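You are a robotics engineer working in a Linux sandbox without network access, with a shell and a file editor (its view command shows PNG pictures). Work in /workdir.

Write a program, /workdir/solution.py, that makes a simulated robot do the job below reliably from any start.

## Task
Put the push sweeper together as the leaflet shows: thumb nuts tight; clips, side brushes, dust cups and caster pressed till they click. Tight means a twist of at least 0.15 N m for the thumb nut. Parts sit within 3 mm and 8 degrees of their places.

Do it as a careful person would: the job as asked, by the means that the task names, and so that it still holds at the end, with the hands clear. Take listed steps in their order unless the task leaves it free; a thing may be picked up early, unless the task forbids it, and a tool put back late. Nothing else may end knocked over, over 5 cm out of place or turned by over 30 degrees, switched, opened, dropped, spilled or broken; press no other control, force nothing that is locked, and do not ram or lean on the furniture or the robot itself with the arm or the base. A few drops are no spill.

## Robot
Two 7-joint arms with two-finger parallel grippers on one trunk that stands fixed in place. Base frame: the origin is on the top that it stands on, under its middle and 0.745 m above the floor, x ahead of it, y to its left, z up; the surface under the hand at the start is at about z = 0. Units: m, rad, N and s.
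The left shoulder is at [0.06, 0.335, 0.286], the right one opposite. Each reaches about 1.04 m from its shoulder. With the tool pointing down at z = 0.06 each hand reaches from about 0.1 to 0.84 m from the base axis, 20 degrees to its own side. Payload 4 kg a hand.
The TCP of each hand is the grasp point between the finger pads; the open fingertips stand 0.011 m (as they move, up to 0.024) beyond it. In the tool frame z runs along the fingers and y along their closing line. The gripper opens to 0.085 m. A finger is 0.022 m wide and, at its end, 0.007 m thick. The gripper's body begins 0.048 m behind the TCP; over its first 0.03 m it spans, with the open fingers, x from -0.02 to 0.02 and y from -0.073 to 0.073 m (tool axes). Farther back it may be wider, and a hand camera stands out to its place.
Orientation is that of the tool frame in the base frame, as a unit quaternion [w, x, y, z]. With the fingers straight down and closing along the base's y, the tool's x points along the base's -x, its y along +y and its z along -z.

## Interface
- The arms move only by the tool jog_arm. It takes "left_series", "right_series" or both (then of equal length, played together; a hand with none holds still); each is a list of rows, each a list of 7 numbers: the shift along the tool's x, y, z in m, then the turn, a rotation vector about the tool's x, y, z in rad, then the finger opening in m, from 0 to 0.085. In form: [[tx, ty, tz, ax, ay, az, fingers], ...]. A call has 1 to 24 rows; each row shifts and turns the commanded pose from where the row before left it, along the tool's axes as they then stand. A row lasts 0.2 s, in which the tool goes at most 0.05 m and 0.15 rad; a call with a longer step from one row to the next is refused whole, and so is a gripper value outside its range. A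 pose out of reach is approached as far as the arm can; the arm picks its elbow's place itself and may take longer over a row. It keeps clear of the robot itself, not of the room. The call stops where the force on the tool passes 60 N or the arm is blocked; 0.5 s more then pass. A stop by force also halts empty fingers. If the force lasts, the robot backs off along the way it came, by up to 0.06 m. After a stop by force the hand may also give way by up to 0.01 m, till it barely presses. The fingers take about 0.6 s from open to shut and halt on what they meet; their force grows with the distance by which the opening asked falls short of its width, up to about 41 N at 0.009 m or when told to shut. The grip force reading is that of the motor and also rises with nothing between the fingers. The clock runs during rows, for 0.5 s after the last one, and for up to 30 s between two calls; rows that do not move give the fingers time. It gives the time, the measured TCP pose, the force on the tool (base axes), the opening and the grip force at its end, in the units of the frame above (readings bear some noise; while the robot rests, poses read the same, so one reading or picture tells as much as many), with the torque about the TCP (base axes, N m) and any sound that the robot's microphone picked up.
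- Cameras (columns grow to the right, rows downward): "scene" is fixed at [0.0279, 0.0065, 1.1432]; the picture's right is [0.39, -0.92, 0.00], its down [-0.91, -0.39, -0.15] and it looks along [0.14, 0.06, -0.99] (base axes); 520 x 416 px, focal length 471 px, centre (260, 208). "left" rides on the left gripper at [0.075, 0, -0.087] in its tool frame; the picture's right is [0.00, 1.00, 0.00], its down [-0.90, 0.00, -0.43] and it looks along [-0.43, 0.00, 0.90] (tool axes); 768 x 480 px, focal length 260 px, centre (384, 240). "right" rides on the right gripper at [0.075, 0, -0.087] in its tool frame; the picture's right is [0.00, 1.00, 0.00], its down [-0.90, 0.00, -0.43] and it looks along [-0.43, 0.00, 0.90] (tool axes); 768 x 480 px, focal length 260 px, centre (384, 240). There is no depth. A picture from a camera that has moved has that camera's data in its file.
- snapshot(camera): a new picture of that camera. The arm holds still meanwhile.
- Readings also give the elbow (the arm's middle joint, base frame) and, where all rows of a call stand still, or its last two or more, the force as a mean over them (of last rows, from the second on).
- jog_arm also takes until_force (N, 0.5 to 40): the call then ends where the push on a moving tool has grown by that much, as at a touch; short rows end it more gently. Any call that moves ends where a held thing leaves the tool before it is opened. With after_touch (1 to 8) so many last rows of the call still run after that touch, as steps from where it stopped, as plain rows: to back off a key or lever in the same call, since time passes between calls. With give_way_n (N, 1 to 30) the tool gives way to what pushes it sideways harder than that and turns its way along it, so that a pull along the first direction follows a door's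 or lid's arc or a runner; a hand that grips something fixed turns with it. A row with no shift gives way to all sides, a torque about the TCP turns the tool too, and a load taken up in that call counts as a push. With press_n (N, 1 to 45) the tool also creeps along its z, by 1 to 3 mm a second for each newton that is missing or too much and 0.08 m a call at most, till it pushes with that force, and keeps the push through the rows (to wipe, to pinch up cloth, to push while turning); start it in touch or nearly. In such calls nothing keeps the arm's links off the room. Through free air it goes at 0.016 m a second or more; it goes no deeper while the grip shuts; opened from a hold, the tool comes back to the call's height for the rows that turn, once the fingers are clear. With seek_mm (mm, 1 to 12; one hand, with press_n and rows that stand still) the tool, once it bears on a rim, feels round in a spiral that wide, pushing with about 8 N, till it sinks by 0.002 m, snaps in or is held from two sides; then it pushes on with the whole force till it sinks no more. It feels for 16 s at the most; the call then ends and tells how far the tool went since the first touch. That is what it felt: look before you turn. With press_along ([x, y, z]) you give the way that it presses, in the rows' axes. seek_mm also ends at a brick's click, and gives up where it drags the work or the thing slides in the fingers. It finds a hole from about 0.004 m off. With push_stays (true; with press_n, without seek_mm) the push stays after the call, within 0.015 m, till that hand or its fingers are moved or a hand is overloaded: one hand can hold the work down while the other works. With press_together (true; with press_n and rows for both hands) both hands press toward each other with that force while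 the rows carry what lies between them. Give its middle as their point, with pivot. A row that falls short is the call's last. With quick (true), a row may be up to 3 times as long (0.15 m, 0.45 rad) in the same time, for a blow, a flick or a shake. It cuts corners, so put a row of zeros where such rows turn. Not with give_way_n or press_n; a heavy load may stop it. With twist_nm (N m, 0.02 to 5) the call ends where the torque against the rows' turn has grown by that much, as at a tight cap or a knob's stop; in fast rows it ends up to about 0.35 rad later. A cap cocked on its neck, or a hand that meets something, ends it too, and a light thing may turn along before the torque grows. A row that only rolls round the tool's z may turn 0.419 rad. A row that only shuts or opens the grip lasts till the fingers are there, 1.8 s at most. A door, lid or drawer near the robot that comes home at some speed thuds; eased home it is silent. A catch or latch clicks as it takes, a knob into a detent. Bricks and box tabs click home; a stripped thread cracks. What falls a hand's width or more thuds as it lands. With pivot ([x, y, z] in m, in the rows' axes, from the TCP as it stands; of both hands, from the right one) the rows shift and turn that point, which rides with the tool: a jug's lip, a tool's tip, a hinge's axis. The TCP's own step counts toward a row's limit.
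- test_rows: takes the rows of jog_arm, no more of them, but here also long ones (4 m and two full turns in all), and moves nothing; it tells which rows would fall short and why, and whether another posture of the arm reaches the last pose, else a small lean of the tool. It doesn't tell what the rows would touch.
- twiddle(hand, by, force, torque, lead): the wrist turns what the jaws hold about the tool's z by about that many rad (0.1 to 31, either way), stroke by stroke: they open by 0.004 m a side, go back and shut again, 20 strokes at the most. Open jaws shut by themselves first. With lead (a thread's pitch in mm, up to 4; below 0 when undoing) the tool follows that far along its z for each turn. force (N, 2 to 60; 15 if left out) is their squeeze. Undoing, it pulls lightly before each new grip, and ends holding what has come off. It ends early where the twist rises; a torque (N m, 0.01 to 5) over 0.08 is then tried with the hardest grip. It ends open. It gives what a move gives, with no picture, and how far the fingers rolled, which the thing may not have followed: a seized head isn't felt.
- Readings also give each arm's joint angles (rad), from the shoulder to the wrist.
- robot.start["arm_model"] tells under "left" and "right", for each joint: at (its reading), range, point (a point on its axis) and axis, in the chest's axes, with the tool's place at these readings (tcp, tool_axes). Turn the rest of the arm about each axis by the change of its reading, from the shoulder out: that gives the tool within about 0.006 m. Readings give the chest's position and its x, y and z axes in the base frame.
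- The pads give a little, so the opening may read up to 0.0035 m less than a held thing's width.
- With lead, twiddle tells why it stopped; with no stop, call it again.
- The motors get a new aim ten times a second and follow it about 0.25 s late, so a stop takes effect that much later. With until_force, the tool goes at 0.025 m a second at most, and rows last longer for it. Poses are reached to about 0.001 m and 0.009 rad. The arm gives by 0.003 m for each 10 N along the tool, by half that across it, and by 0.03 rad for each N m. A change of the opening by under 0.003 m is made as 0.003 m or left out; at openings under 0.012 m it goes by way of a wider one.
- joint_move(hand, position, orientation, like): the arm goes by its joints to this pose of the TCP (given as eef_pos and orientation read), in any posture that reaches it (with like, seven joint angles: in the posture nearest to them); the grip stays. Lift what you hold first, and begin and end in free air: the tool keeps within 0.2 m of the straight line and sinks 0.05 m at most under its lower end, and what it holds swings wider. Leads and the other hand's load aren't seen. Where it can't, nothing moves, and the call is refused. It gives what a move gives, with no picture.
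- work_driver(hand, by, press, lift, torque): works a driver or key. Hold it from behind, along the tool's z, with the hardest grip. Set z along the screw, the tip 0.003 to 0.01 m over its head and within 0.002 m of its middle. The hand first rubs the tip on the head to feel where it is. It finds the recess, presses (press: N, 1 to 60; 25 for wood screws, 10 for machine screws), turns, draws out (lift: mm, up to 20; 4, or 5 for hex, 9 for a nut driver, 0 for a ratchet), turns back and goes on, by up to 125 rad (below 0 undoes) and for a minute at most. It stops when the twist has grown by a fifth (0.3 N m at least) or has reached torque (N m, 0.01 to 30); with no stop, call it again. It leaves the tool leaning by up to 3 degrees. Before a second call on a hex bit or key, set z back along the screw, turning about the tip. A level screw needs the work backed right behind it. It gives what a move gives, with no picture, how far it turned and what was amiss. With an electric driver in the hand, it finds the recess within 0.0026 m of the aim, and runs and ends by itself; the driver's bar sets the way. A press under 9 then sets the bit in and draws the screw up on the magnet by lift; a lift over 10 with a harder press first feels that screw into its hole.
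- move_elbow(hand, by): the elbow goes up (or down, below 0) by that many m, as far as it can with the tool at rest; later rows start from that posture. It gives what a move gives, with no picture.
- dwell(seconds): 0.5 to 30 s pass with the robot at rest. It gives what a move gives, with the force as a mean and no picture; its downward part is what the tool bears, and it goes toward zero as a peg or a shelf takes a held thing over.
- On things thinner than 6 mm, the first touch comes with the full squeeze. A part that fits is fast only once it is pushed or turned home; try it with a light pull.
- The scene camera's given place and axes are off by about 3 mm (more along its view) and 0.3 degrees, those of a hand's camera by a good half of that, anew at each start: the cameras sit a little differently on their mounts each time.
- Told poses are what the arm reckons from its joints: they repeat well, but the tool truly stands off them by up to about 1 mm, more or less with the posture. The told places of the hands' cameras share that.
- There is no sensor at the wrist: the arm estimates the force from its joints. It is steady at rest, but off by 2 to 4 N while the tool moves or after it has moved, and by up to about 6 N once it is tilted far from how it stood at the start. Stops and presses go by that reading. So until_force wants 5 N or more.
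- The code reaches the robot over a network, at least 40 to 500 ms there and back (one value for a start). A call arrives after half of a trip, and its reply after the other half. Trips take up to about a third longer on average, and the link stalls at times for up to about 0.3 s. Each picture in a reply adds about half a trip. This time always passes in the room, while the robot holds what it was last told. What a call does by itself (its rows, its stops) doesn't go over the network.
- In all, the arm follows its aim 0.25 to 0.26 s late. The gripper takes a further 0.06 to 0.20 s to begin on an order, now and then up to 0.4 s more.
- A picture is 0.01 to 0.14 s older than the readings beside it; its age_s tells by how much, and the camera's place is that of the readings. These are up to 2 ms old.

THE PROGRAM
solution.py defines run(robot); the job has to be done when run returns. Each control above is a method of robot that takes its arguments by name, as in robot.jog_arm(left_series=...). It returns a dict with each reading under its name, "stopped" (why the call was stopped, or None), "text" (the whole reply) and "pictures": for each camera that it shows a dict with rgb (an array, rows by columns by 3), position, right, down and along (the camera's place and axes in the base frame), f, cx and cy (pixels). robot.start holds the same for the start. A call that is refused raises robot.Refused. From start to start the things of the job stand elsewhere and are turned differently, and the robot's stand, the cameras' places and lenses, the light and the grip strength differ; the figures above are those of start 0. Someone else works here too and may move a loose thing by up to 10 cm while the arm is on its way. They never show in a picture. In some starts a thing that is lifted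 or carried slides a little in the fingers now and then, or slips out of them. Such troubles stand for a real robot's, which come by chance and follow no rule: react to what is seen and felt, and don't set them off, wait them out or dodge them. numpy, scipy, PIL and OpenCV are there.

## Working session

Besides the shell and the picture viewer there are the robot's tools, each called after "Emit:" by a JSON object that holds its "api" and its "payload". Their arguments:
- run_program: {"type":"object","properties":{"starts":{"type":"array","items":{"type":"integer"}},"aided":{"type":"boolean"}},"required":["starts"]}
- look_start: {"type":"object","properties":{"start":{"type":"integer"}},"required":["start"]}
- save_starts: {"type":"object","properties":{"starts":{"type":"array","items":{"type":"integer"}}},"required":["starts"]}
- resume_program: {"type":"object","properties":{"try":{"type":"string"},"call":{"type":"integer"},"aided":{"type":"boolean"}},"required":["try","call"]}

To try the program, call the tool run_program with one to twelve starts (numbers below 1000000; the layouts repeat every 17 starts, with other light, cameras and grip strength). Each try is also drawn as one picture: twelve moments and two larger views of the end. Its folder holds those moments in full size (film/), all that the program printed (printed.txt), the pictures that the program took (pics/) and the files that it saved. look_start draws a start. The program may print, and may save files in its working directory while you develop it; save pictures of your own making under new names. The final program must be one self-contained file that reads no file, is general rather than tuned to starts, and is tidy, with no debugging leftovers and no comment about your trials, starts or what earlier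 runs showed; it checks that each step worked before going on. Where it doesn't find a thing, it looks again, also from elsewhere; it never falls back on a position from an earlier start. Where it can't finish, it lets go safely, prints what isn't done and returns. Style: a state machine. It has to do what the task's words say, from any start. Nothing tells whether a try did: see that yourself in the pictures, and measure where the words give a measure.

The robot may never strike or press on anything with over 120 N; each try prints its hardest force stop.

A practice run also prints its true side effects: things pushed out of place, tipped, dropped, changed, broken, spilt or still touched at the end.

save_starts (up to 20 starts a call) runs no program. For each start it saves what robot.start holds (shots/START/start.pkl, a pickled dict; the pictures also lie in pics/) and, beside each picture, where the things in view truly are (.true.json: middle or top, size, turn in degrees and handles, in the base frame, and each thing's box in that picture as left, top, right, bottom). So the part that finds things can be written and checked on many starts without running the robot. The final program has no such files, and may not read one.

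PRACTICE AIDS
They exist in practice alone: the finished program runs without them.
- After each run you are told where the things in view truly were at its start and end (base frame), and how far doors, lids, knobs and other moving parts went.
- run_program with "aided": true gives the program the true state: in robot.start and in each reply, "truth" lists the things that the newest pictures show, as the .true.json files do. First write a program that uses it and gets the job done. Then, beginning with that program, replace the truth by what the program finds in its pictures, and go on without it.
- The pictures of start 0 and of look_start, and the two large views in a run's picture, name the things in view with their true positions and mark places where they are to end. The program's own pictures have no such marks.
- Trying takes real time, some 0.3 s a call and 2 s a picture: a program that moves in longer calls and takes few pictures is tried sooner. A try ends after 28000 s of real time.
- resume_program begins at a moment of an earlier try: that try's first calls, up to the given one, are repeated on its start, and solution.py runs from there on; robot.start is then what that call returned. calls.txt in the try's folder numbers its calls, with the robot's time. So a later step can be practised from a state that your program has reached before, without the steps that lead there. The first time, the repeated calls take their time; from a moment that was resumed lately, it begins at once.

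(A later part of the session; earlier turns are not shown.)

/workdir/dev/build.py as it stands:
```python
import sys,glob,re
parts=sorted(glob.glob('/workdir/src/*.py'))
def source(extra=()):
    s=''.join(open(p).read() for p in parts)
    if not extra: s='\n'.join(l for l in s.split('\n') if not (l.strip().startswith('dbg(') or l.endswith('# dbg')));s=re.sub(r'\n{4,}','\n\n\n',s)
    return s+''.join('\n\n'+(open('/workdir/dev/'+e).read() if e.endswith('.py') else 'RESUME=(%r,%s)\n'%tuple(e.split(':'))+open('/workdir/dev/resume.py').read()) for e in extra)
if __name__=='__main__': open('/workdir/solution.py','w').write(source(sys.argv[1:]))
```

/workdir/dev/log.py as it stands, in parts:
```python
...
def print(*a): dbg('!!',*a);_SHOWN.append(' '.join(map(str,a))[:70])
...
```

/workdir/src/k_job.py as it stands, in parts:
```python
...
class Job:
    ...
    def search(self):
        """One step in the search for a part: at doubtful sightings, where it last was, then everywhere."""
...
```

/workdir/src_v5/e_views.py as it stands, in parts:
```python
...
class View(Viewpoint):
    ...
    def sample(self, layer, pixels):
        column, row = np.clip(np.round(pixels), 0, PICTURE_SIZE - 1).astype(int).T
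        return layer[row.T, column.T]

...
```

View /workdir/v/a.png

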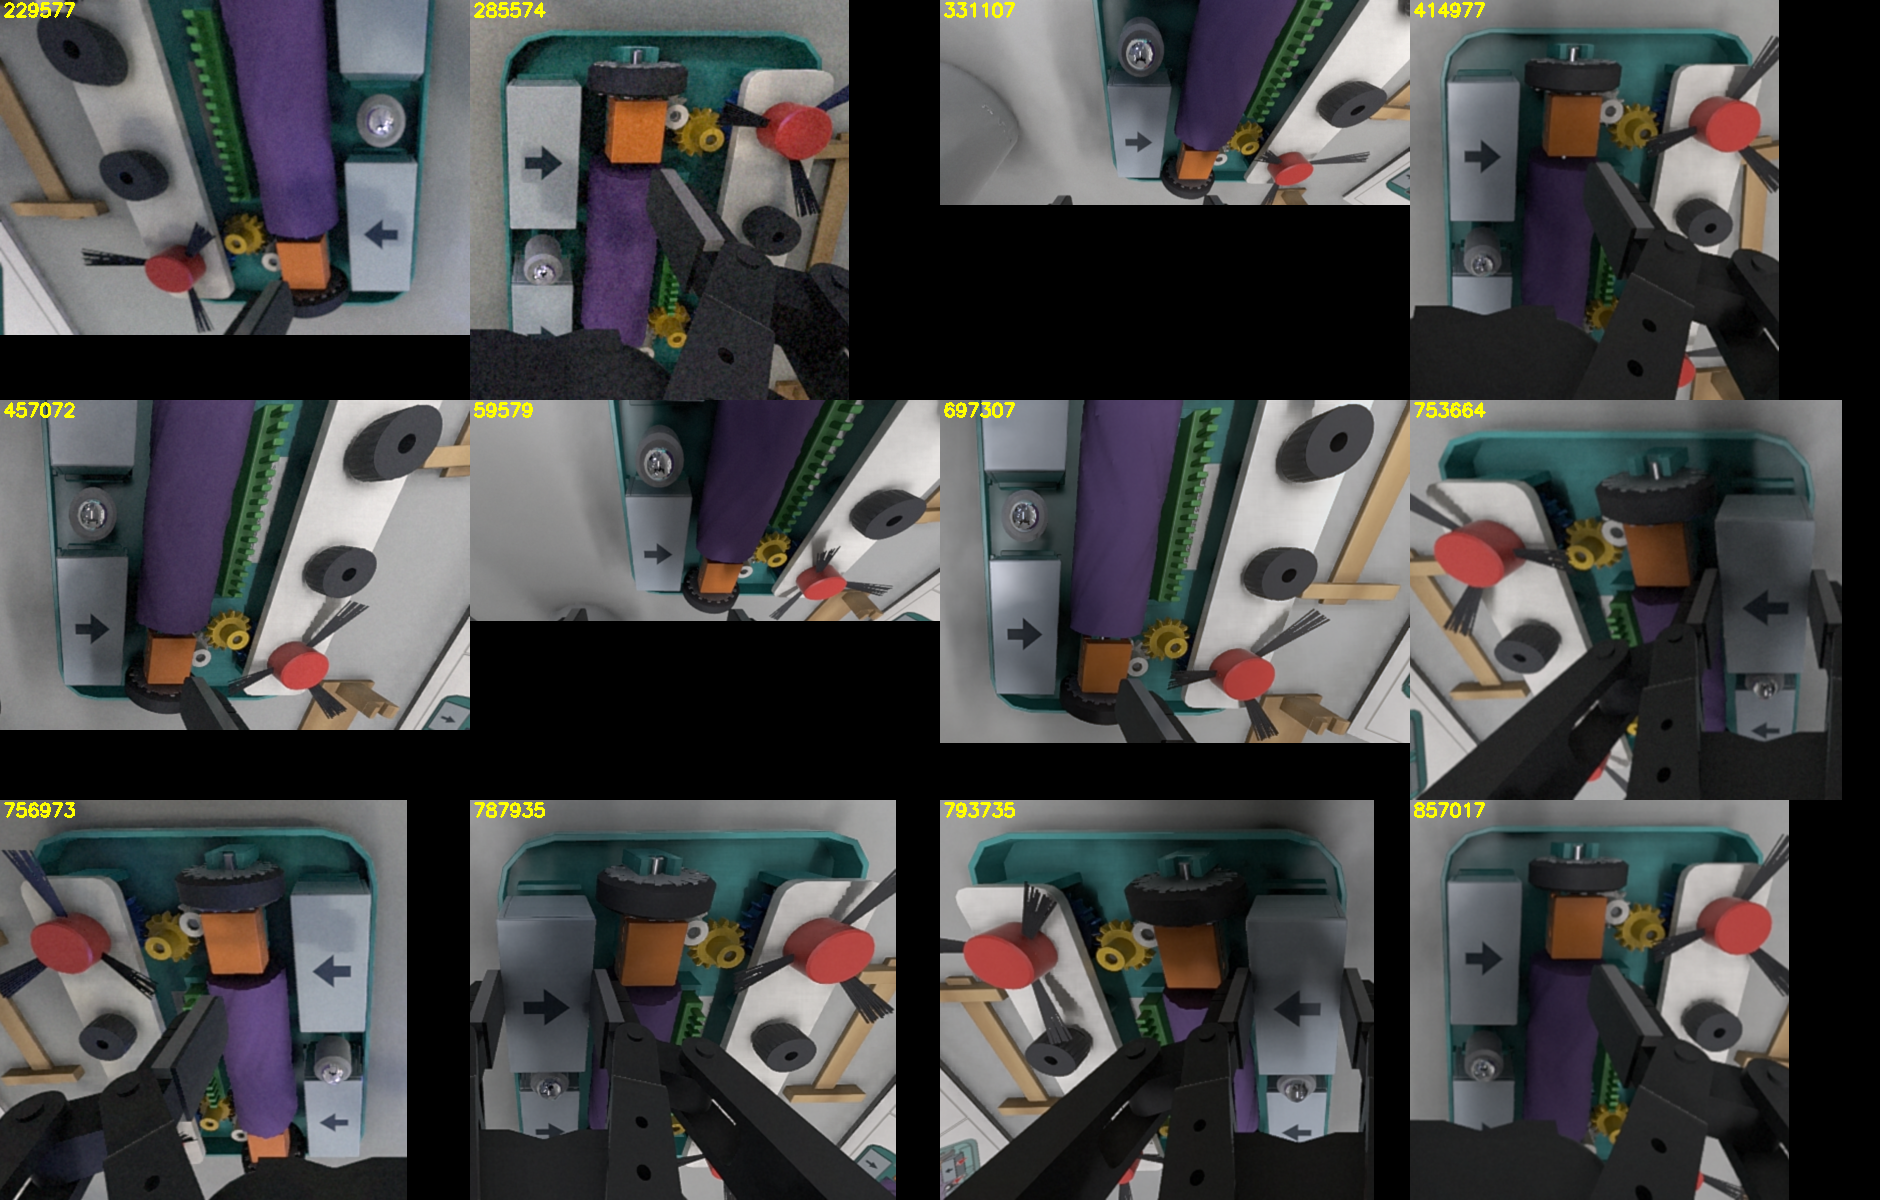

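```bash
cd /workdir; for s in 753664 787935 793735; do echo $s; tail -12 runs/038_start$s/log.txt | grep -v 'CH\|RE' | cut -c1-130; done; for d in runs/03[58]_*; do echo $d snaps $(grep -c 'heard: snap' $d/log.txt) other: $(grep 'heard' $d/log.txt | grep -v 'heard: snap$' | sed 's/.*heard://' | sort | uniq -c | tr '\n' ' ') ; done; awk -F'[][]' '$2>=1128 && $2<=1145' runs/038_start857017/log.txt | cut -c1-150
```

```text
753664
[1291]   insert 0 gap 1.8 [-1.4  0. ] [-0.6  2.3  4. ]
[1292]   push 18 gap 1.1 [-0.9  4.6 17.6] False
[1293]     heard: snap
[1293]   push 30 gap 0.4 [-2.8  7.8 30.5] True
[1298]   placed dust cup 1 [0.93 0.93] [-0.    0.31 -0.47] [-0.1  0.3  0.3]
[1298]   colour 81 0.95
[1298] CLEAR_HANDS 2266.4
[1300] !! the sweeper is put together
787935
[1179]   insert 0 gap 1.6 [-1.4 -0.7] [-0.4 -1.9  6. ]
[1180]   push 18 gap 1.1 [-1.3 -5.8 17.8] False
[1181]     heard: snap
[1181]   push 30 gap 0.3 [-1.8 -9.  30.6] True
[1186]   placed dust cup 1 [0.95 0.95] [-0.03 -0.3  -0.67] [ 0.4  0.3 -0.3]
[1186]   colour 81 0.96
[1186] CLEAR_HANDS 2404.8
[1189] !! the sweeper is put together
793735
[1325]   insert 0 gap 1.3 [-1.2  0.8] [ 1.2 -1.1  3.2]
[1326]   push 18 gap 0.6 [ 0.8 -2.8 17.3] False
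[1327]     heard: snap
[1327]   push 30 gap -0.3 [-0.2 -6.  29.3] True
[1332]   placed dust cup 1 [0.92 0.92] [ 0.06  0.49 -0.81] [0.1 0.2 0.2]
[1332]   colour 81 0.95
[1332] CLEAR_HANDS 2407.8
[1334] !! the sweeper is put together
runs/035_start103891 snaps 7 other:
runs/035_start216443 snaps 7 other:
runs/035_start367550 snaps 7 other:
runs/035_start378656 snaps 7 other:
runs/035_start481617 snaps 7 other:
runs/035_start594031 snaps 7 other:
runs/035_start699326 snaps 7 other:
runs/035_start751695 snaps 7 other:
runs/035_start826158 snaps 7 other:
runs/035_start833071 snaps 7 other:
runs/035_start870751 snaps 7 other:
runs/035_start872741 snaps 7 other:
runs/038_start229577 snaps 7 other:
runs/038_start285574 snaps 7 other:
runs/038_start331107 snaps 7 other:
runs/038_start414977 snaps 7 other:
runs/038_start457072 snaps 7 other:
runs/038_start59579 snaps 7 other:
runs/038_start697307 snaps 7 other:
runs/038_start753664 snaps 7 other:
runs/038_start756973 snaps 7 other:
runs/038_start787935 snaps 7 other:
runs/038_start793735 snaps 7 other:
runs/038_start857017 snaps 7 other:
[1131] CHECK 2147.2
[1132]   placed dust cup 1 [0.92 0.92] [ 0.13 -0.51 -0.56] [0.1 0.1 0.2]
[1132]   colour 81 0.96
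[1132] RECORD 2147.2
[1132] CHOOSE 2147.2
[1132] PLAN dust cup left 3.41 staged [0.218 0.423 0.017] w 40.0 lean 19 20
[1132] APPROACH 2147.2
[1136]   shell 0.22 0.37 [ 4.7   1.48 -0.55] [ 0.3 -0.1 -0.2]
[1136] !! APPROACH: the shell doesn't show where it should be
[1136] RECOVER 2159.2
[1137] FIND_SHELL 2162.1
[1139]   found shell 0.64 [ 1.01 -1.29 -0.23] [-0.1  0.1  0.5]
[1140]   notice ['dust cu0.71']
[1140] CHOOSE 2166.7
[1140] PLAN dust cup left 3.37 staged [0.218 0.423 0.017] w 40.0 lean 19 20
[1140] APPROACH 2166.7
[1142]   shell 0.22 0.46 [ 3.61  1.9  -1.18] [ 0.2 -0.4 -0. ]
[1142]   notice ['dust cu0.86']
[1142]   seen 0.86 True [0. 0. 0.] [0. 0. 0.]
[1142] GRASP 2177.7
[1144]   close 0.74 [0.67 0.3  0.04] [ 0.  -0.  -0.3]
```

View /workdir/runs/038_start793735/film.png

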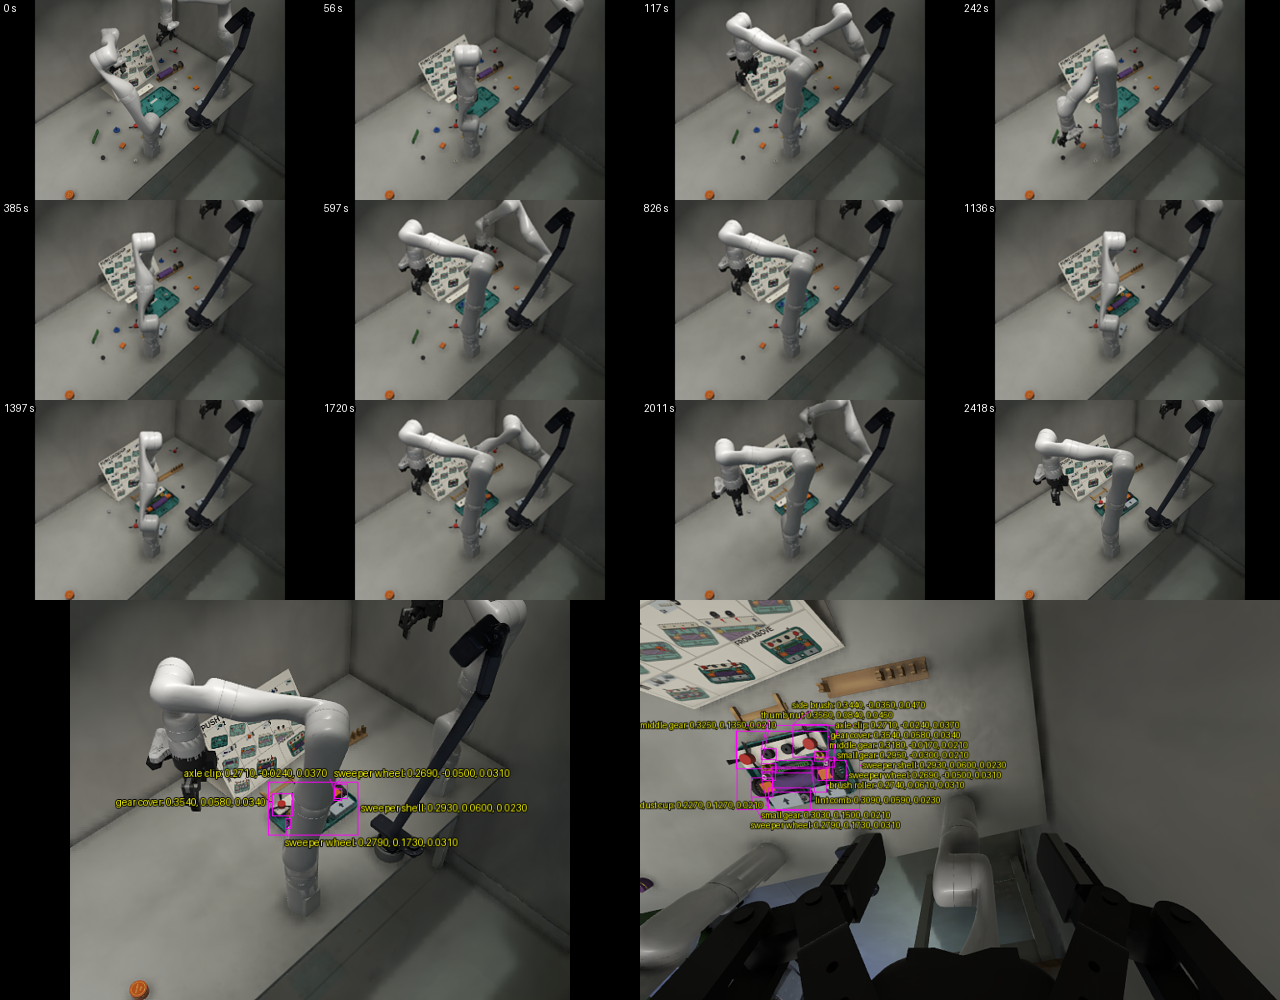

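```bash
cd /workdir; python - <<'E'
import glob,re,numpy as np
allv=[]
for d in sorted(glob.glob('runs/03[58]_*')):
    L=open(d+'/log.txt').read().split('\n');out=[];last=None;prev=None
    for l in L:
        if 'twists' in l:
            prev=last;last=np.array(re.search(r'twists \[([^\]]*)\]',l).group(1).split(),float)
        if 'RELEASE' in l and last is not None:
            out.append(f'{prev[-3:].mean():.2f}/{last[-3:].mean():.2f}(max {last.max():.2f}, n{len(last)})');allv.append(last[-3:].mean());last=prev=None
    print(d[5:],out)
print(len(allv),min(allv),np.median(allv),max(allv))
E
grep -h idle runs/038_*/log.txt | head -4
```

```text
035_start103891 ['0.21/0.25(max 0.29, n3)', '0.24/0.26(max 0.34, n3)']
035_start216443 ['0.24/0.35(max 0.46, n3)', '0.25/0.39(max 0.48, n3)']
035_start367550 ['0.30/0.32(max 0.44, n4)', '0.29/0.33(max 0.43, n3)']
035_start378656 ['0.23/0.30(max 0.44, n5)', '0.22/0.22(max 0.31, n3)']
035_start481617 ['0.22/0.28(max 0.37, n6)', '0.24/0.23(max 0.30, n3)']
035_start594031 ['0.22/0.23(max 0.35, n4)', '0.26/0.25(max 0.34, n6)']
035_start699326 ['0.21/0.24(max 0.28, n3)', '0.29/0.34(max 0.38, n3)']
035_start751695 ['0.23/0.33(max 0.38, n5)', '0.28/0.28(max 0.54, n6)']
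035_start826158 ['0.22/0.30(max 0.35, n6)', '0.26/0.27(max 0.36, n3)']
035_start833071 ['0.35/0.46(max 0.58, n3)', '0.24/0.24(max 0.33, n4)']
035_start870751 ['0.21/0.21(max 0.34, n7)', '0.22/0.22(max 0.29, n3)']
035_start872741 ['0.23/0.33(max 0.37, n3)', '0.25/0.22(max 0.32, n4)']
038_start229577 ['0.26/0.26(max 0.30, n5)', '0.32/0.24(max 0.27, n4)']
038_start285574 ['0.26/0.27(max 0.35, n3)', '0.21/0.34(max 0.36, n3)']
038_start331107 ['0.34/0.24(max 0.28, n3)', '0.24/0.26(max 0.33, n3)']
038_start414977 ['0.21/0.29(max 0.34, n3)', '0.22/0.28(max 0.46, n5)']
038_start457072 ['0.24/0.23(max 0.35, n4)', '0.23/0.22(max 0.24, n3)']
038_start59579 ['0.25/0.21(max 0.42, n3)', '0.25/0.23(max 0.28, n3)']
038_start697307 ['0.26/0.27(max 0.38, n4)', '0.26/0.31(max 0.42, n3)']
038_start753664 ['0.24/0.22(max 0.27, n4)', '0.21/0.28(max 0.39, n3)']
038_start756973 ['0.23/0.30(max 0.37, n3)', '0.22/0.32(max 0.34, n3)']
038_start787935 ['0.26/0.29(max 0.38, n4)', '0.24/0.25(max 0.30, n3)']
038_start793735 ['0.30/0.26(max 0.31, n3)', '0.21/0.23(max 0.27, n3)']
038_start857017 ['0.21/0.24(max 0.35, n3)', '0.29/0.23(max 0.24, n5)']
48 0.21333333333333335 0.26333333333333336 0.4566666666666667
[597]   idle [0.05 0.24 0.14 0.09 0.02 0.07 0.09 0.1  0.05]
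[871]   idle [ 0.03 -0.01  0.1  -0.   -0.01 -0.08  0.1   0.01  0.1 ]
[674]   idle [-0.08 -0.03 -0.2  -0.06 -0.03 -0.15 -0.04 -0.12 -0.04]
[946]   idle [-0.12 -0.08 -0.06 -0.13 -0.02 -0.14 -0.04 -0.16  0.09]
```

```bash
cd /workdir; cp -r src src_v6; python dev/build.py log.py; python -c "
import random
random.seed()
L=[0,4,6,12,16]+random.sample([1,2,3,5,7,8,9,10,11,13,14,15],7)
print([17*random.randrange(100,58000)+l for l in L], L)"
```

```text
[292315, 627134, 197597, 112841, 926312, 340324, 635233, 522118, 849599, 469889, 519573, 496971] [0, 4, 6, 12, 16, 1, 11, 14, 7, 9, 2, 10]
```

Emit:
{"api": "run_program", "payload": {"starts": [292315,627134,197597,112841,926312,340324,635233,522118,849599,469889,519573,496971]}}

```text
start 292315: the program ran to its end; ended at 1465 s after 279 calls; force stops 0; side effects: none; picture: runs/039_start292315/film.png
truly, at the start (base frame, m): sweeper shell middle [0.304, 0.04, 0.023], turned -90.0 degrees; small gear middle [0.125, 0.071, 0.01], turned -119.0 degrees; middle gear middle [0.416, 0.458, 0.01], turned -157.0 degrees; large gear middle [0.341, 0.417, 0.019], turned -75.0 degrees; sweeper wheel middle [0.453, -0.277, 0.033], turned -88.0 degrees; small gear middle [0.233, -0.191, 0.01], turned -22.0 degrees; middle gear middle [0.286, -0.309, 0.01], turned 62.0 degrees; large gear middle [0.146, -0.079, 0.019], turned 55.0 degrees; sweeper wheel middle [0.454, -0.33, 0.033], turned -88.0 degrees; brush roller middle [0.45, -0.171, 0.033], turned -88.0 degrees; lint comb middle [0.196, 0.271, 0.019], turned -149.0 degrees; gear cover middle [0.452, 0.047, 0.013], turned -96.0 degrees; axle clip middle [0.156, 0.366, 0.008], turned 148.0 degrees; dust cup middle [0.454, 0.384, 0.017], turned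 -166.0 degrees; thumb nut middle [0.21, 0.35, 0.008], turned 87.0 degrees; side brush middle [0.22, 0.547, 0.009], turned 124.0 degrees
truly, at the end (base frame, m): sweeper shell middle [0.304, 0.041, 0.023], turned -90.0 degrees; small gear middle [0.075, 0.002, 0.01], turned -107.0 degrees; middle gear middle [0.416, 0.458, 0.01], turned -157.0 degrees; large gear middle [0.341, 0.417, 0.019], turned -75.0 degrees; sweeper wheel middle [0.453, -0.277, 0.033], turned -88.0 degrees; small gear middle [0.31, 0.131, 0.021], turned -18.0 degrees; middle gear middle [0.286, -0.309, 0.01], turned 62.0 degrees; large gear middle [0.146, -0.079, 0.019], turned 55.0 degrees; sweeper wheel middle [0.454, -0.33, 0.033], turned -88.0 degrees; brush roller middle [0.45, -0.171, 0.033], turned -88.0 degrees; lint comb middle [0.196, 0.271, 0.019], turned -149.0 degrees; gear cover middle [0.452, 0.047, 0.013], turned -96.0 degrees; axle clip middle [0.156, 0.366, 0.008], turned 148.0 degrees; dust cup middle [0.454, 0.384, 0.017], turned -166.0 degrees; thumb nut middle [0.21, 0.35, 0.008], turned 87.0 degrees; side brush middle [0.22, 0.547, 0.009], turned 124.0 degrees
26 msgs: GRASP: the small gear is no longer where it was | CHOOSE: no grasp on the small gear can be reached | not done: small gear (1), middle gear (2), large gear (2), comb (1), r cpu 1293

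start 627134: the program ran to its end; ended at 2193 s after 1215 calls; force stops 0; side effects: none; picture: runs/039_start627134/film.png
truly, at the start (base frame, m): sweeper shell middle [0.268, -0.048, 0.023], turned -87.0 degrees; small gear middle [0.327, 0.344, 0.01], turned 80.0 degrees; middle gear middle [0.416, 0.303, 0.01], turned 125.0 degrees; large gear middle [0.162, 0.418, 0.019], turned -177.0 degrees; sweeper wheel middle [0.451, -0.395, 0.033], turned -90.0 degrees; small gear middle [0.334, -0.247, 0.01], turned -58.0 degrees; middle gear middle [0.129, -0.241, 0.01], turned -180.0 degrees; sweeper wheel middle [0.449, -0.448, 0.033], turned -90.0 degrees; brush roller middle [0.451, -0.289, 0.033], turned -90.0 degrees; lint comb middle [0.316, 0.226, 0.019], turned 23.0 degrees; gear cover middle [0.46, -0.071, 0.013], turned -94.0 degrees; axle clip middle [0.433, 0.245, 0.008], turned -162.0 degrees; dust cup middle [0.339, 0.144, 0.017], turned -15.0 degrees; thumb nut middle [0.26, 0.169, 0.008], turned -156.0 degrees; side brush middle [0.455, 0.124, 0.009], turned 12.0 degrees; axle clip middle [0.163, -0.337, 0.008], turned 133.0 degrees
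truly, at the end (base frame, m): sweeper shell middle [0.257, -0.042, 0.023], turned -90.0 degrees; small gear middle [0.263, 0.048, 0.021], turned -61.0 degrees; middle gear middle [0.286, 0.035, 0.021], turned 109.0 degrees; sweeper wheel middle [0.239, 0.07, 0.031], turned 90.0 degrees; small gear middle [0.263, -0.132, 0.021], turned -90.0 degrees; middle gear middle [0.286, -0.117, 0.021], turned 145.0 degrees; large gear middle [0.318, -0.128, 0.03], turned 150.0 degrees; sweeper wheel middle [0.238, -0.153, 0.031], turned -90.0 degrees; brush roller middle [0.238, -0.041, 0.031], turned 90.0 degrees; lint comb middle [0.273, -0.041, 0.023], turned 90.0 degrees; gear cover middle [0.318, -0.041, 0.034], turned -90.0 degrees; axle clip middle [0.238, 0.043, 0.037], turned 90.0 degrees; dust cup middle [0.188, -0.106, 0.021], turned -90.0 degrees; thumb nut middle [0.318, -0.014, 0.045], turned -173.0 degrees; side brush middle [0.327, 0.047, 0.047], turned -75.0 degrees; axle clip middle [0.238, -0.126, 0.037], turned 90.0 degrees
1 msgs: the sweeper is put together cpu 205

start 197597: the program ran to its end; ended at 2211 s after 1367 calls; force stops 0; side effects: none; picture: runs/039_start197597/film.png
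truly, at the start (base frame, m): sweeper shell middle [0.249, -0.13, 0.023], turned -48.0 degrees; small gear middle [0.253, 0.082, 0.01], turned -37.0 degrees; middle gear middle [0.125, -0.27, 0.01], turned -69.0 degrees; large gear middle [0.048, -0.18, 0.019], turned -124.0 degrees; sweeper wheel middle [0.609, -0.244, 0.033], turned -45.0 degrees; small gear middle [0.525, -0.25, 0.01], turned -5.0 degrees; middle gear middle [0.423, -0.257, 0.01], turned -127.0 degrees; large gear middle [0.528, -0.511, 0.019], turned -115.0 degrees; sweeper wheel middle [0.646, -0.282, 0.033], turned -45.0 degrees; brush roller middle [0.534, -0.169, 0.033], turned -45.0 degrees; lint comb middle [0.073, 0.158, 0.019], turned 60.0 degrees; gear cover middle [0.369, -0.018, 0.013], turned -45.0 degrees; axle clip middle [-0.005, 0.188, 0.008], turned -169.0 degrees; dust cup middle [0.11, 0.065, 0.017], turned 56.0 degrees; thumb nut middle [-0.136, -0.019, 0.008], turned -176.0 degrees; side brush middle [0.223, 0.256, 0.009], turned -33.0 degrees
truly, at the end (base frame, m): sweeper shell middle [0.254, -0.134, 0.023], turned -50.0 degrees; small gear middle [0.316, -0.198, 0.021], turned 60.0 degrees; middle gear middle [0.226, -0.058, 0.021], turned -102.0 degrees; large gear middle [0.244, -0.028, 0.03], turned -159.0 degrees; sweeper wheel middle [0.166, -0.061, 0.031], turned -49.0 degrees; small gear middle [0.199, -0.062, 0.021], turned 37.0 degrees; middle gear middle [0.324, -0.173, 0.021], turned -36.0 degrees; sweeper wheel middle [0.312, -0.232, 0.031], turned 131.0 degrees; brush roller middle [0.239, -0.146, 0.031], turned -49.0 degrees; lint comb middle [0.265, -0.124, 0.023], turned -50.0 degrees; gear cover middle [0.3, -0.094, 0.034], turned -49.0 degrees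; axle clip middle [0.294, -0.21, 0.037], turned -49.0 degrees; dust cup middle [0.243, -0.228, 0.021], turned -49.0 degrees; thumb nut middle [0.282, -0.074, 0.045], turned 151.0 degrees; side brush middle [0.249, -0.021, 0.047], turned -34.0 degrees; axle clip middle [0.184, -0.082, 0.037], turned 131.0 degrees
1 msgs: the sweeper is put together cpu 258

start 112841: the program ran to its end; ended at 1967 s after 1176 calls; force stops 0; side effects: none; picture: runs/039_start112841/film.png
truly, at the start (base frame, m): sweeper shell middle [0.289, -0.072, 0.023], turned -90.0 degrees; small gear middle [0.149, 0.125, 0.01], turned -150.0 degrees; middle gear middle [0.371, 0.224, 0.01], turned 149.0 degrees; large gear middle [0.062, 0.217, 0.019], turned 93.0 degrees; sweeper wheel middle [0.452, -0.374, 0.033], turned -94.0 degrees; small gear middle [0.306, -0.554, 0.01], turned 132.0 degrees; middle gear middle [0.6, -0.32, 0.01], turned 162.0 degrees; large gear middle [0.095, -0.078, 0.019], turned 13.0 degrees; sweeper wheel middle [0.447, -0.426, 0.033], turned -94.0 degrees; brush roller middle [0.461, -0.268, 0.033], turned -94.0 degrees; lint comb middle [0.493, 0.319, 0.019], turned 7.0 degrees; gear cover middle [0.457, 0.069, 0.013], turned -95.0 degrees; axle clip middle [0.285, 0.354, 0.008], turned 19.0 degrees; dust cup middle [0.274, 0.137, 0.017], turned -180.0 degrees; thumb nut middle [0.143, 0.376, 0.008], turned -40.0 degrees; axle clip middle [0.488, -0.483, 0.008], turned 105.0 degrees
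truly, at the end (base frame, m): sweeper shell middle [0.292, -0.072, 0.023], turned -95.0 degrees; small gear middle [0.306, 0.018, 0.021], turned 11.0 degrees; middle gear middle [0.326, 0.002, 0.021], turned 39.0 degrees; large gear middle [0.345, -0.163, 0.03], turned 69.0 degrees; sweeper wheel middle [0.263, -0.182, 0.031], turned -95.0 degrees; small gear middle [0.29, -0.162, 0.021], turned -66.0 degrees; middle gear middle [0.313, -0.15, 0.021], turned -38.0 degrees; large gear middle [0.36, 0.009, 0.03], turned 147.0 degrees; sweeper wheel middle [0.283, 0.041, 0.031], turned 85.0 degrees; brush roller middle [0.272, -0.071, 0.031], turned 85.0 degrees; lint comb middle [0.308, -0.073, 0.023], turned 85.0 degrees; gear cover middle [0.352, -0.077, 0.034], turned 85.0 degrees; axle clip middle [0.28, 0.014, 0.037], turned 85.0 degrees; dust cup middle [0.218, -0.13, 0.021], turned -95.0 degrees; thumb nut middle [0.35, -0.104, 0.045], turned 137.0 degrees; side brush middle [0.344, -0.154, 0.047], turned 9.0 degrees
2 msgs: GRASP: the cover has slipped out | the sweeper is put together cpu 183

start 926312: the program ran to its end; ended at 2500 s after 1469 calls; force stops 0; side effects: none; picture: runs/039_start926312/film.png
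truly, at the start (base frame, m): sweeper shell middle [0.3, -0.144, 0.023], turned -91.0 degrees; small gear middle [0.352, 0.283, 0.01], turned 127.0 degrees; middle gear middle [0.155, -0.225, 0.01], turned 138.0 degrees; large gear middle [0.31, 0.215, 0.019], turned -144.0 degrees; sweeper wheel middle [0.457, -0.499, 0.033], turned -91.0 degrees; small gear middle [0.523, -0.441, 0.01], turned -148.0 degrees; large gear middle [0.205, -0.342, 0.019], turned -48.0 degrees; sweeper wheel middle [0.455, -0.551, 0.033], turned -91.0 degrees; brush roller middle [0.458, -0.393, 0.033], turned -91.0 degrees; lint comb middle [0.117, 0.134, 0.019], turned 149.0 degrees; gear cover middle [0.451, -0.125, 0.013], turned -94.0 degrees; axle clip middle [0.308, 0.393, 0.008], turned -98.0 degrees; dust cup middle [0.335, 0.092, 0.017], turned -180.0 degrees; thumb nut middle [0.132, 0.215, 0.008], turned 8.0 degrees; side brush middle [0.443, 0.103, 0.009], turned -83.0 degrees; axle clip middle [0.303, -0.52, 0.008], turned 128.0 degrees
truly, at the end (base frame, m): sweeper shell middle [0.294, -0.131, 0.023], turned -90.0 degrees; small gear middle [0.3, -0.221, 0.021], turned 35.0 degrees; middle gear middle [0.321, -0.055, 0.021], turned -87.0 degrees; large gear middle [0.354, -0.044, 0.03], turned 171.0 degrees; sweeper wheel middle [0.274, -0.02, 0.031], turned 90.0 degrees; small gear middle [0.299, -0.041, 0.021], turned -68.0 degrees; middle gear middle [0.322, -0.207, 0.021], turned 92.0 degrees; large gear middle [0.355, -0.217, 0.03], turned -157.0 degrees; sweeper wheel middle [0.275, -0.244, 0.031], turned 90.0 degrees; brush roller middle [0.275, -0.131, 0.031], turned 90.0 degrees; lint comb middle [0.309, -0.131, 0.023], turned -90.0 degrees; gear cover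 middle [0.354, -0.131, 0.034], turned -90.0 degrees; axle clip middle [0.275, -0.215, 0.037], turned 90.0 degrees; dust cup middle [0.224, -0.067, 0.021], turned -90.0 degrees; thumb nut middle [0.355, -0.158, 0.045], turned 113.0 degrees; side brush middle [0.352, -0.035, 0.047], turned 15.0 degrees
7 msgs: GRASP: the thumb nut has slipped out | INSERT: the dust cup has slipped out | the dust cup doesn't click | the sweeper is put together cpu 328

start 340324: the program ran to its end; ended at 2684 s after 1285 calls; force stops 0; side effects: none; picture: runs/039_start340324/film.png
truly, at the start (base frame, m): sweeper shell middle [0.304, -0.167, 0.023], turned -88.0 degrees; small gear middle [0.451, 0.109, 0.01], turned 105.0 degrees; large gear middle [0.441, 0.336, 0.019], turned -122.0 degrees; sweeper wheel middle [0.456, -0.476, 0.033], turned -88.0 degrees; middle gear middle [0.562, -0.576, 0.01], turned -153.0 degrees; large gear middle [0.383, -0.663, 0.019], turned 64.0 degrees; sweeper wheel middle [0.456, -0.529, 0.033], turned -88.0 degrees; brush roller middle [0.453, -0.37, 0.033], turned -88.0 degrees; lint comb middle [0.436, 0.01, 0.019], turned 178.0 degrees; gear cover middle [0.451, -0.152, 0.013], turned -91.0 degrees; axle clip middle [0.339, 0.248, 0.008], turned 56.0 degrees; dust cup middle [0.256, 0.094, 0.017], turned 39.0 degrees; thumb nut middle [0.092, -0.054, 0.008], turned 64.0 degrees; side brush middle [0.141, 0.219, 0.009], turned 101.0 degrees; axle clip middle [0.294, -0.344, 0.008], turned -161.0 degrees; dust cup middle [0.112, -0.212, 0.017], turned -34.0 degrees
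truly, at the end (base frame, m): sweeper shell middle [0.3, -0.168, 0.023], turned -89.0 degrees; small gear middle [0.305, -0.078, 0.021], turned 93.0 degrees; middle gear middle [0.33, -0.243, 0.021], turned -40.0 degrees; large gear middle [0.36, -0.08, 0.03], turned 164.0 degrees; sweeper wheel middle [0.279, -0.056, 0.031], turned -88.0 degrees; small gear middle [0.308, -0.258, 0.021], turned -74.0 degrees; middle gear middle [0.327, -0.091, 0.021], turned 104.0 degrees; large gear middle [0.363, -0.253, 0.03], turned -30.0 degrees; sweeper wheel middle [0.283, -0.279, 0.031], turned 92.0 degrees; brush roller middle [0.281, -0.169, 0.031], turned 91.0 degrees; lint comb middle [0.316, -0.168, 0.023], turned 91.0 degrees; gear cover middle [0.361, -0.167, 0.034], turned -89.0 degrees; axle clip middle [0.28, -0.084, 0.037], turned -89.0 degrees; dust cup middle [0.23, -0.105, 0.021], turned -89.0 degrees; thumb nut middle [0.361, -0.14, 0.045], turned -135.0 degrees; side brush middle [0.357, -0.089, 0.047], turned 166.0 degrees
2 msgs: GRASP: the caster is no longer where it was | the sweeper is put together cpu 238

start 635233: the program ran to its end; ended at 2693 s after 1316 calls; force stops 0; side effects: none; picture: runs/039_start635233/film.png
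truly, at the start (base frame, m): sweeper shell middle [0.244, -0.1, 0.023], turned -90.0 degrees; small gear middle [0.163, 0.415, 0.01], turned 162.0 degrees; middle gear middle [0.039, -0.149, 0.01], turned 98.0 degrees; large gear middle [0.186, 0.156, 0.019], turned 16.0 degrees; sweeper wheel middle [0.401, -0.444, 0.033], turned -89.0 degrees; middle gear middle [0.108, -0.239, 0.01], turned 89.0 degrees; large gear middle [0.191, -0.406, 0.019], turned -65.0 degrees; sweeper wheel middle [0.401, -0.497, 0.033], turned -89.0 degrees; brush roller middle [0.399, -0.338, 0.033], turned -89.0 degrees; lint comb middle [0.163, 0.299, 0.019], turned -123.0 degrees; gear cover middle [0.387, -0.105, 0.013], turned -89.0 degrees; axle clip middle [0.006, 0.081, 0.008], turned 131.0 degrees; dust cup middle [0.302, 0.122, 0.017], turned 85.0 degrees; thumb nut middle [0.371, 0.088, 0.008], turned -19.0 degrees; side brush middle [0.484, 0.163, 0.009], turned 154.0 degrees; axle clip middle [0.27, -0.458, 0.008], turned -165.0 degrees
truly, at the end (base frame, m): sweeper shell middle [0.241, -0.095, 0.023], turned -91.0 degrees; small gear middle [0.244, -0.185, 0.021], turned 153.0 degrees; large gear middle [0.3, -0.183, 0.03], turned 73.0 degrees; sweeper wheel middle [0.224, 0.018, 0.031], turned -92.0 degrees; middle gear middle [0.267, -0.172, 0.021], turned 63.0 degrees; large gear middle [0.304, -0.01, 0.03], turned 33.0 degrees; sweeper wheel middle [0.218, -0.206, 0.031], turned 88.0 degrees; brush roller middle [0.221, -0.094, 0.031], turned -91.0 degrees; lint comb middle [0.256, -0.095, 0.023], turned -91.0 degrees; gear cover middle [0.302, -0.096, 0.034], turned 89.0 degrees; axle clip middle [0.219, -0.179, 0.037], turned -91.0 degrees; dust cup middle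 [0.173, -0.029, 0.021], turned -92.0 degrees; thumb nut middle [0.301, -0.124, 0.045], turned 102.0 degrees; side brush middle [0.312, -0.006, 0.047], turned -61.0 degrees; axle clip middle [0.224, -0.01, 0.037], turned 89.0 degrees; dust cup middle [0.17, -0.158, 0.021], turned -91.0 degrees
2 msgs: APPROACH: the right hand falls short of its aim | the sweeper is put together cpu 255

start 522118: the program ran to its end; ended at 2159 s after 1242 calls; force stops 0; side effects: none; picture: runs/039_start522118/film.png
truly, at the start (base frame, m): sweeper shell middle [0.303, -0.136, 0.023], turned -90.0 degrees; small gear middle [0.051, 0.097, 0.01], turned 159.0 degrees; middle gear middle [0.328, 0.232, 0.01], turned -47.0 degrees; large gear middle [0.105, -0.125, 0.019], turned 57.0 degrees; sweeper wheel middle [0.451, -0.464, 0.033], turned -94.0 degrees; small gear middle [0.548, -0.48, 0.01], turned 34.0 degrees; middle gear middle [0.161, -0.355, 0.01], turned 36.0 degrees; large gear middle [0.045, -0.216, 0.019], turned -27.0 degrees; sweeper wheel middle [0.446, -0.517, 0.033], turned -94.0 degrees; brush roller middle [0.458, -0.358, 0.033], turned -94.0 degrees; lint comb middle [0.173, 0.348, 0.019], turned -70.0 degrees; gear cover middle [0.463, -0.148, 0.013], turned -89.0 degrees; axle clip middle [0.402, 0.2, 0.008], turned -24.0 degrees; dust cup middle [0.106, 0.205, 0.017], turned 176.0 degrees; thumb nut middle [0.101, 0.133, 0.008], turned 104.0 degrees; side brush middle [0.41, 0.068, 0.009], turned 3.0 degrees
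truly, at the end (base frame, m): sweeper shell middle [0.293, -0.135, 0.023], turned -94.0 degrees; small gear middle [0.293, -0.225, 0.021], turned 107.0 degrees; middle gear middle [0.326, -0.061, 0.021], turned 124.0 degrees; large gear middle [0.359, -0.052, 0.03], turned 111.0 degrees; sweeper wheel middle [0.281, -0.021, 0.031], turned 86.0 degrees; small gear middle [0.304, -0.045, 0.021], turned 0.0 degrees; middle gear middle [0.316, -0.212, 0.021], turned 77.0 degrees; large gear middle [0.348, -0.225, 0.03], turned 26.0 degrees; sweeper wheel middle [0.266, -0.245, 0.031], turned -93.0 degrees; brush roller middle [0.273, -0.133, 0.031], turned 86.0 degrees; lint comb middle [0.308, -0.136, 0.023], turned 86.0 degrees; gear cover middle [0.354, -0.139, 0.034], turned 86.0 degrees; axle clip middle [0.279, -0.049, 0.037], turned -94.0 degrees; dust cup middle [0.22, -0.195, 0.021], turned -94.0 degrees; thumb nut middle [0.355, -0.112, 0.045], turned -86.0 degrees; side brush middle [0.356, -0.221, 0.047], turned -64.0 degrees
2 msgs: GRASP: the side brush is no longer where it was | the sweeper is put together cpu 189

start 849599: the program ran to its end; ended at 2441 s after 1257 calls; force stops 0; side effects: none; picture: runs/039_start849599/film.png
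truly, at the start (base frame, m): sweeper shell middle [0.25, 0.113, 0.023], turned -91.0 degrees; small gear middle [0.063, 0.151, 0.01], turned 68.0 degrees; middle gear middle [0.371, 0.456, 0.01], turned -64.0 degrees; large gear middle [0.119, 0.492, 0.019], turned 19.0 degrees; sweeper wheel middle [0.395, -0.231, 0.033], turned -88.0 degrees; small gear middle [0.166, -0.095, 0.01], turned 4.0 degrees; middle gear middle [0.094, -0.003, 0.01], turned 85.0 degrees; large gear middle [0.026, -0.148, 0.019], turned -26.0 degrees; sweeper wheel middle [0.395, -0.283, 0.033], turned -88.0 degrees; brush roller middle [0.392, -0.124, 0.033], turned -88.0 degrees; lint comb middle [0.345, 0.612, 0.019], turned 40.0 degrees; gear cover middle [0.4, 0.1, 0.013], turned -90.0 degrees; axle clip middle [0.006, 0.251, 0.008], turned -75.0 degrees; dust cup middle [0.148, 0.616, 0.017], turned 22.0 degrees; thumb nut middle [0.335, 0.392, 0.008], turned -107.0 degrees; side brush middle [0.333, 0.307, 0.009], turned 1.0 degrees
truly, at the end (base frame, m): sweeper shell middle [0.247, 0.113, 0.023], turned -94.0 degrees; small gear middle [0.26, 0.203, 0.021], turned -136.0 degrees; middle gear middle [0.27, 0.036, 0.021], turned -80.0 degrees; large gear middle [0.302, 0.023, 0.03], turned -135.0 degrees; sweeper wheel middle [0.236, 0.226, 0.031], turned -94.0 degrees; small gear middle [0.247, 0.023, 0.021], turned 83.0 degrees; middle gear middle [0.281, 0.187, 0.021], turned 85.0 degrees; sweeper wheel middle [0.22, 0.002, 0.031], turned -94.0 degrees; brush roller middle [0.228, 0.115, 0.031], turned 86.0 degrees; lint comb middle [0.263, 0.112, 0.023], turned 86.0 degrees; gear cover middle [0.309, 0.109, 0.034], turned -94.0 degrees; axle clip middle [0.234, 0.199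, 0.037], turned 86.0 degrees; dust cup middle [0.174, 0.054, 0.021], turned -94.0 degrees; thumb nut middle [0.31, 0.136, 0.045], turned -97.0 degrees; side brush middle [0.323, 0.195, 0.047], turned -96.0 degrees; axle clip middle [0.223, 0.03, 0.037], turned 86.0 degrees
2 msgs: GRASP: the wheel has slipped out | the sweeper is put together cpu 205

start 469889: the program ran to its end; ended at 2325 s after 1181 calls; force stops 0; side effects: none; picture: runs/039_start469889/film.png
truly, at the start (base frame, m): sweeper shell middle [0.297, -0.055, 0.023], turned -89.0 degrees; small gear middle [0.036, 0.168, 0.01], turned 11.0 degrees; middle gear middle [0.252, 0.209, 0.01], turned 149.0 degrees; large gear middle [0.17, 0.285, 0.019], turned 43.0 degrees; sweeper wheel middle [0.438, -0.375, 0.033], turned -90.0 degrees; small gear middle [0.361, -0.238, 0.01], turned -108.0 degrees; middle gear middle [0.555, -0.334, 0.01], turned -22.0 degrees; large gear middle [0.153, -0.069, 0.019], turned -108.0 degrees; sweeper wheel middle [0.436, -0.428, 0.033], turned -90.0 degrees; brush roller middle [0.439, -0.269, 0.033], turned -90.0 degrees; lint comb middle [0.359, 0.247, 0.019], turned -160.0 degrees; gear cover middle [0.45, -0.05, 0.013], turned -90.0 degrees; axle clip middle [0.228, 0.407, 0.008], turned 112.0 degrees; dust cup middle [0.416, 0.163, 0.017], turned -76.0 degrees; thumb nut middle [0.477, 0.317, 0.008], turned 43.0 degrees; side brush middle [0.336, 0.379, 0.009], turned 63.0 degrees
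truly, at the end (base frame, m): sweeper shell middle [0.296, -0.049, 0.023], turned -92.0 degrees; small gear middle [0.305, 0.04, 0.021], turned 162.0 degrees; middle gear middle [0.327, 0.026, 0.021], turned 141.0 degrees; large gear middle [0.36, 0.035, 0.03], turned 138.0 degrees; sweeper wheel middle [0.273, -0.161, 0.031], turned -93.0 degrees; small gear middle [0.299, -0.139, 0.021], turned -114.0 degrees; middle gear middle [0.322, -0.126, 0.021], turned -68.0 degrees; large gear middle [0.354, -0.138, 0.03], turned 163.0 degrees; sweeper wheel middle [0.281, 0.063, 0.031], turned -92.0 degrees; brush roller middle [0.277, -0.049, 0.031], turned 88.0 degrees; lint comb middle [0.312, -0.05, 0.023], turned -92.0 degrees; gear cover middle [0.357, -0.052, 0.034], turned -92.0 degrees; axle clip middle [0.274, -0.133, 0.037], turned -92.0 degrees; dust cup middle [0.225, -0.111, 0.021], turned -92.0 degrees; thumb nut middle [0.358, -0.024, 0.045], turned 49.0 degrees; side brush middle [0.367, 0.041, 0.047], turned -48.0 degrees
1 msgs: the sweeper is put together cpu 177

start 519573: the program ran to its end; ended at 1819 s after 1168 calls; force stops 0; side effects: none; picture: runs/039_start519573/film.png
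truly, at the start (base frame, m): sweeper shell middle [0.304, 0.146, 0.023], turned -90.0 degrees; small gear middle [0.223, 0.365, 0.01], turned 45.0 degrees; middle gear middle [0.091, 0.426, 0.01], turned 21.0 degrees; large gear middle [0.385, 0.355, 0.019], turned -36.0 degrees; sweeper wheel middle [0.451, -0.195, 0.033], turned -90.0 degrees; small gear middle [0.526, -0.184, 0.01], turned -30.0 degrees; middle gear middle [0.28, -0.225, 0.01], turned -85.0 degrees; sweeper wheel middle [0.449, -0.248, 0.033], turned -90.0 degrees; brush roller middle [0.451, -0.089, 0.033], turned -90.0 degrees; lint comb middle [0.071, 0.509, 0.019], turned -5.0 degrees; gear cover middle [0.45, 0.143, 0.013], turned -89.0 degrees; axle clip middle [0.449, 0.351, 0.008], turned 79.0 degrees; dust cup middle [0.288, 0.543, 0.017], turned 169.0 degrees; thumb nut middle [0.514, 0.413, 0.008], turned 85.0 degrees; side brush middle [0.481, 0.572, 0.009], turned -2.0 degrees; axle clip middle [0.145, 0.208, 0.008], turned 73.0 degrees
truly, at the end (base frame, m): sweeper shell middle [0.305, 0.147, 0.023], turned -92.0 degrees; small gear middle [0.307, 0.057, 0.021], turned 99.0 degrees; middle gear middle [0.336, 0.222, 0.021], turned -77.0 degrees; large gear middle [0.369, 0.231, 0.03], turned 110.0 degrees; sweeper wheel middle [0.282, 0.036, 0.031], turned -92.0 degrees; small gear middle [0.314, 0.236, 0.021], turned 26.0 degrees; middle gear middle [0.33, 0.07, 0.021], turned -95.0 degrees; large gear middle [0.363, 0.058, 0.03], turned 148.0 degrees; sweeper wheel middle [0.291, 0.259, 0.031], turned 88.0 degrees; brush roller middle [0.286, 0.148, 0.031], turned -92.0 degrees; lint comb middle [0.321, 0.146, 0.023], turned 88.0 degrees; gear cover middle [0.366,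 0.144, 0.034], turned -92.0 degrees; axle clip middle [0.283, 0.063, 0.037], turned -92.0 degrees; dust cup middle [0.233, 0.085, 0.021], turned -92.0 degrees; thumb nut middle [0.367, 0.172, 0.045], turned -44.0 degrees; side brush middle [0.373, 0.223, 0.047], turned -152.0 degrees
1 msgs: the sweeper is put together cpu 175

start 496971: the program ran to its end; ended at 2295 s after 1270 calls; force stops 0; side effects: none; picture: runs/039_start496971/film.png
truly, at the start (base frame, m): sweeper shell middle [0.294, -0.15, 0.023], turned -90.0 degrees; small gear middle [0.188, 0.217, 0.01], turned 171.0 degrees; middle gear middle [0.328, 0.37, 0.01], turned -154.0 degrees; large gear middle [0.221, 0.115, 0.019], turned 27.0 degrees; sweeper wheel middle [0.431, -0.469, 0.033], turned -92.0 degrees; small gear middle [0.532, -0.639, 0.01], turned 152.0 degrees; middle gear middle [0.331, -0.605, 0.01], turned 64.0 degrees; large gear middle [0.145, -0.547, 0.019], turned -20.0 degrees; sweeper wheel middle [0.428, -0.521, 0.033], turned -92.0 degrees; brush roller middle [0.436, -0.363, 0.033], turned -92.0 degrees; lint comb middle [0.297, 0.045, 0.019], turned 16.0 degrees; gear cover middle [0.443, -0.068, 0.013], turned -89.0 degrees; axle clip middle [0.394, 0.258, 0.008], turned 137.0 degrees; dust cup middle [0.117, -0.068, 0.017], turned -39.0 degrees; thumb nut middle [0.077, 0.059, 0.008], turned 111.0 degrees; side brush middle [0.557, 0.081, 0.009], turned 56.0 degrees
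truly, at the end (base frame, m): sweeper shell middle [0.294, -0.151, 0.023], turned -93.0 degrees; small gear middle [0.304, -0.061, 0.021], turned 159.0 degrees; middle gear middle [0.319, -0.228, 0.021], turned -84.0 degrees; sweeper wheel middle [0.28, -0.038, 0.031], turned 88.0 degrees; small gear middle [0.296, -0.241, 0.021], turned -29.0 degrees; middle gear middle [0.326, -0.076, 0.021], turned -12.0 degrees; large gear middle [0.351, -0.24, 0.03], turned -23.0 degrees; sweeper wheel middle [0.27, -0.263, 0.031], turned -93.0 degrees; brush roller middle [0.275, -0.15, 0.031], turned 88.0 degrees; lint comb middle [0.31, -0.152, 0.023], turned -92.0 degrees; gear cover middle [0.354, -0.154, 0.034], turned 88.0 degrees; axle clip middle [0.271, -0.235, 0.037], turned -93.0 degrees; dust cup middle [0.228, -0.084, 0.021], turned -93.0 degrees; thumb nut middle [0.356, -0.127, 0.045], turned 18.0 degrees; side brush middle [0.36, -0.076, 0.047], turned -168.0 degrees; axle clip middle [0.279, -0.066, 0.037], turned -92.0 degrees
2 msgs: ALIGN: the small gear has slipped out | the sweeper is put together cpu 204
```

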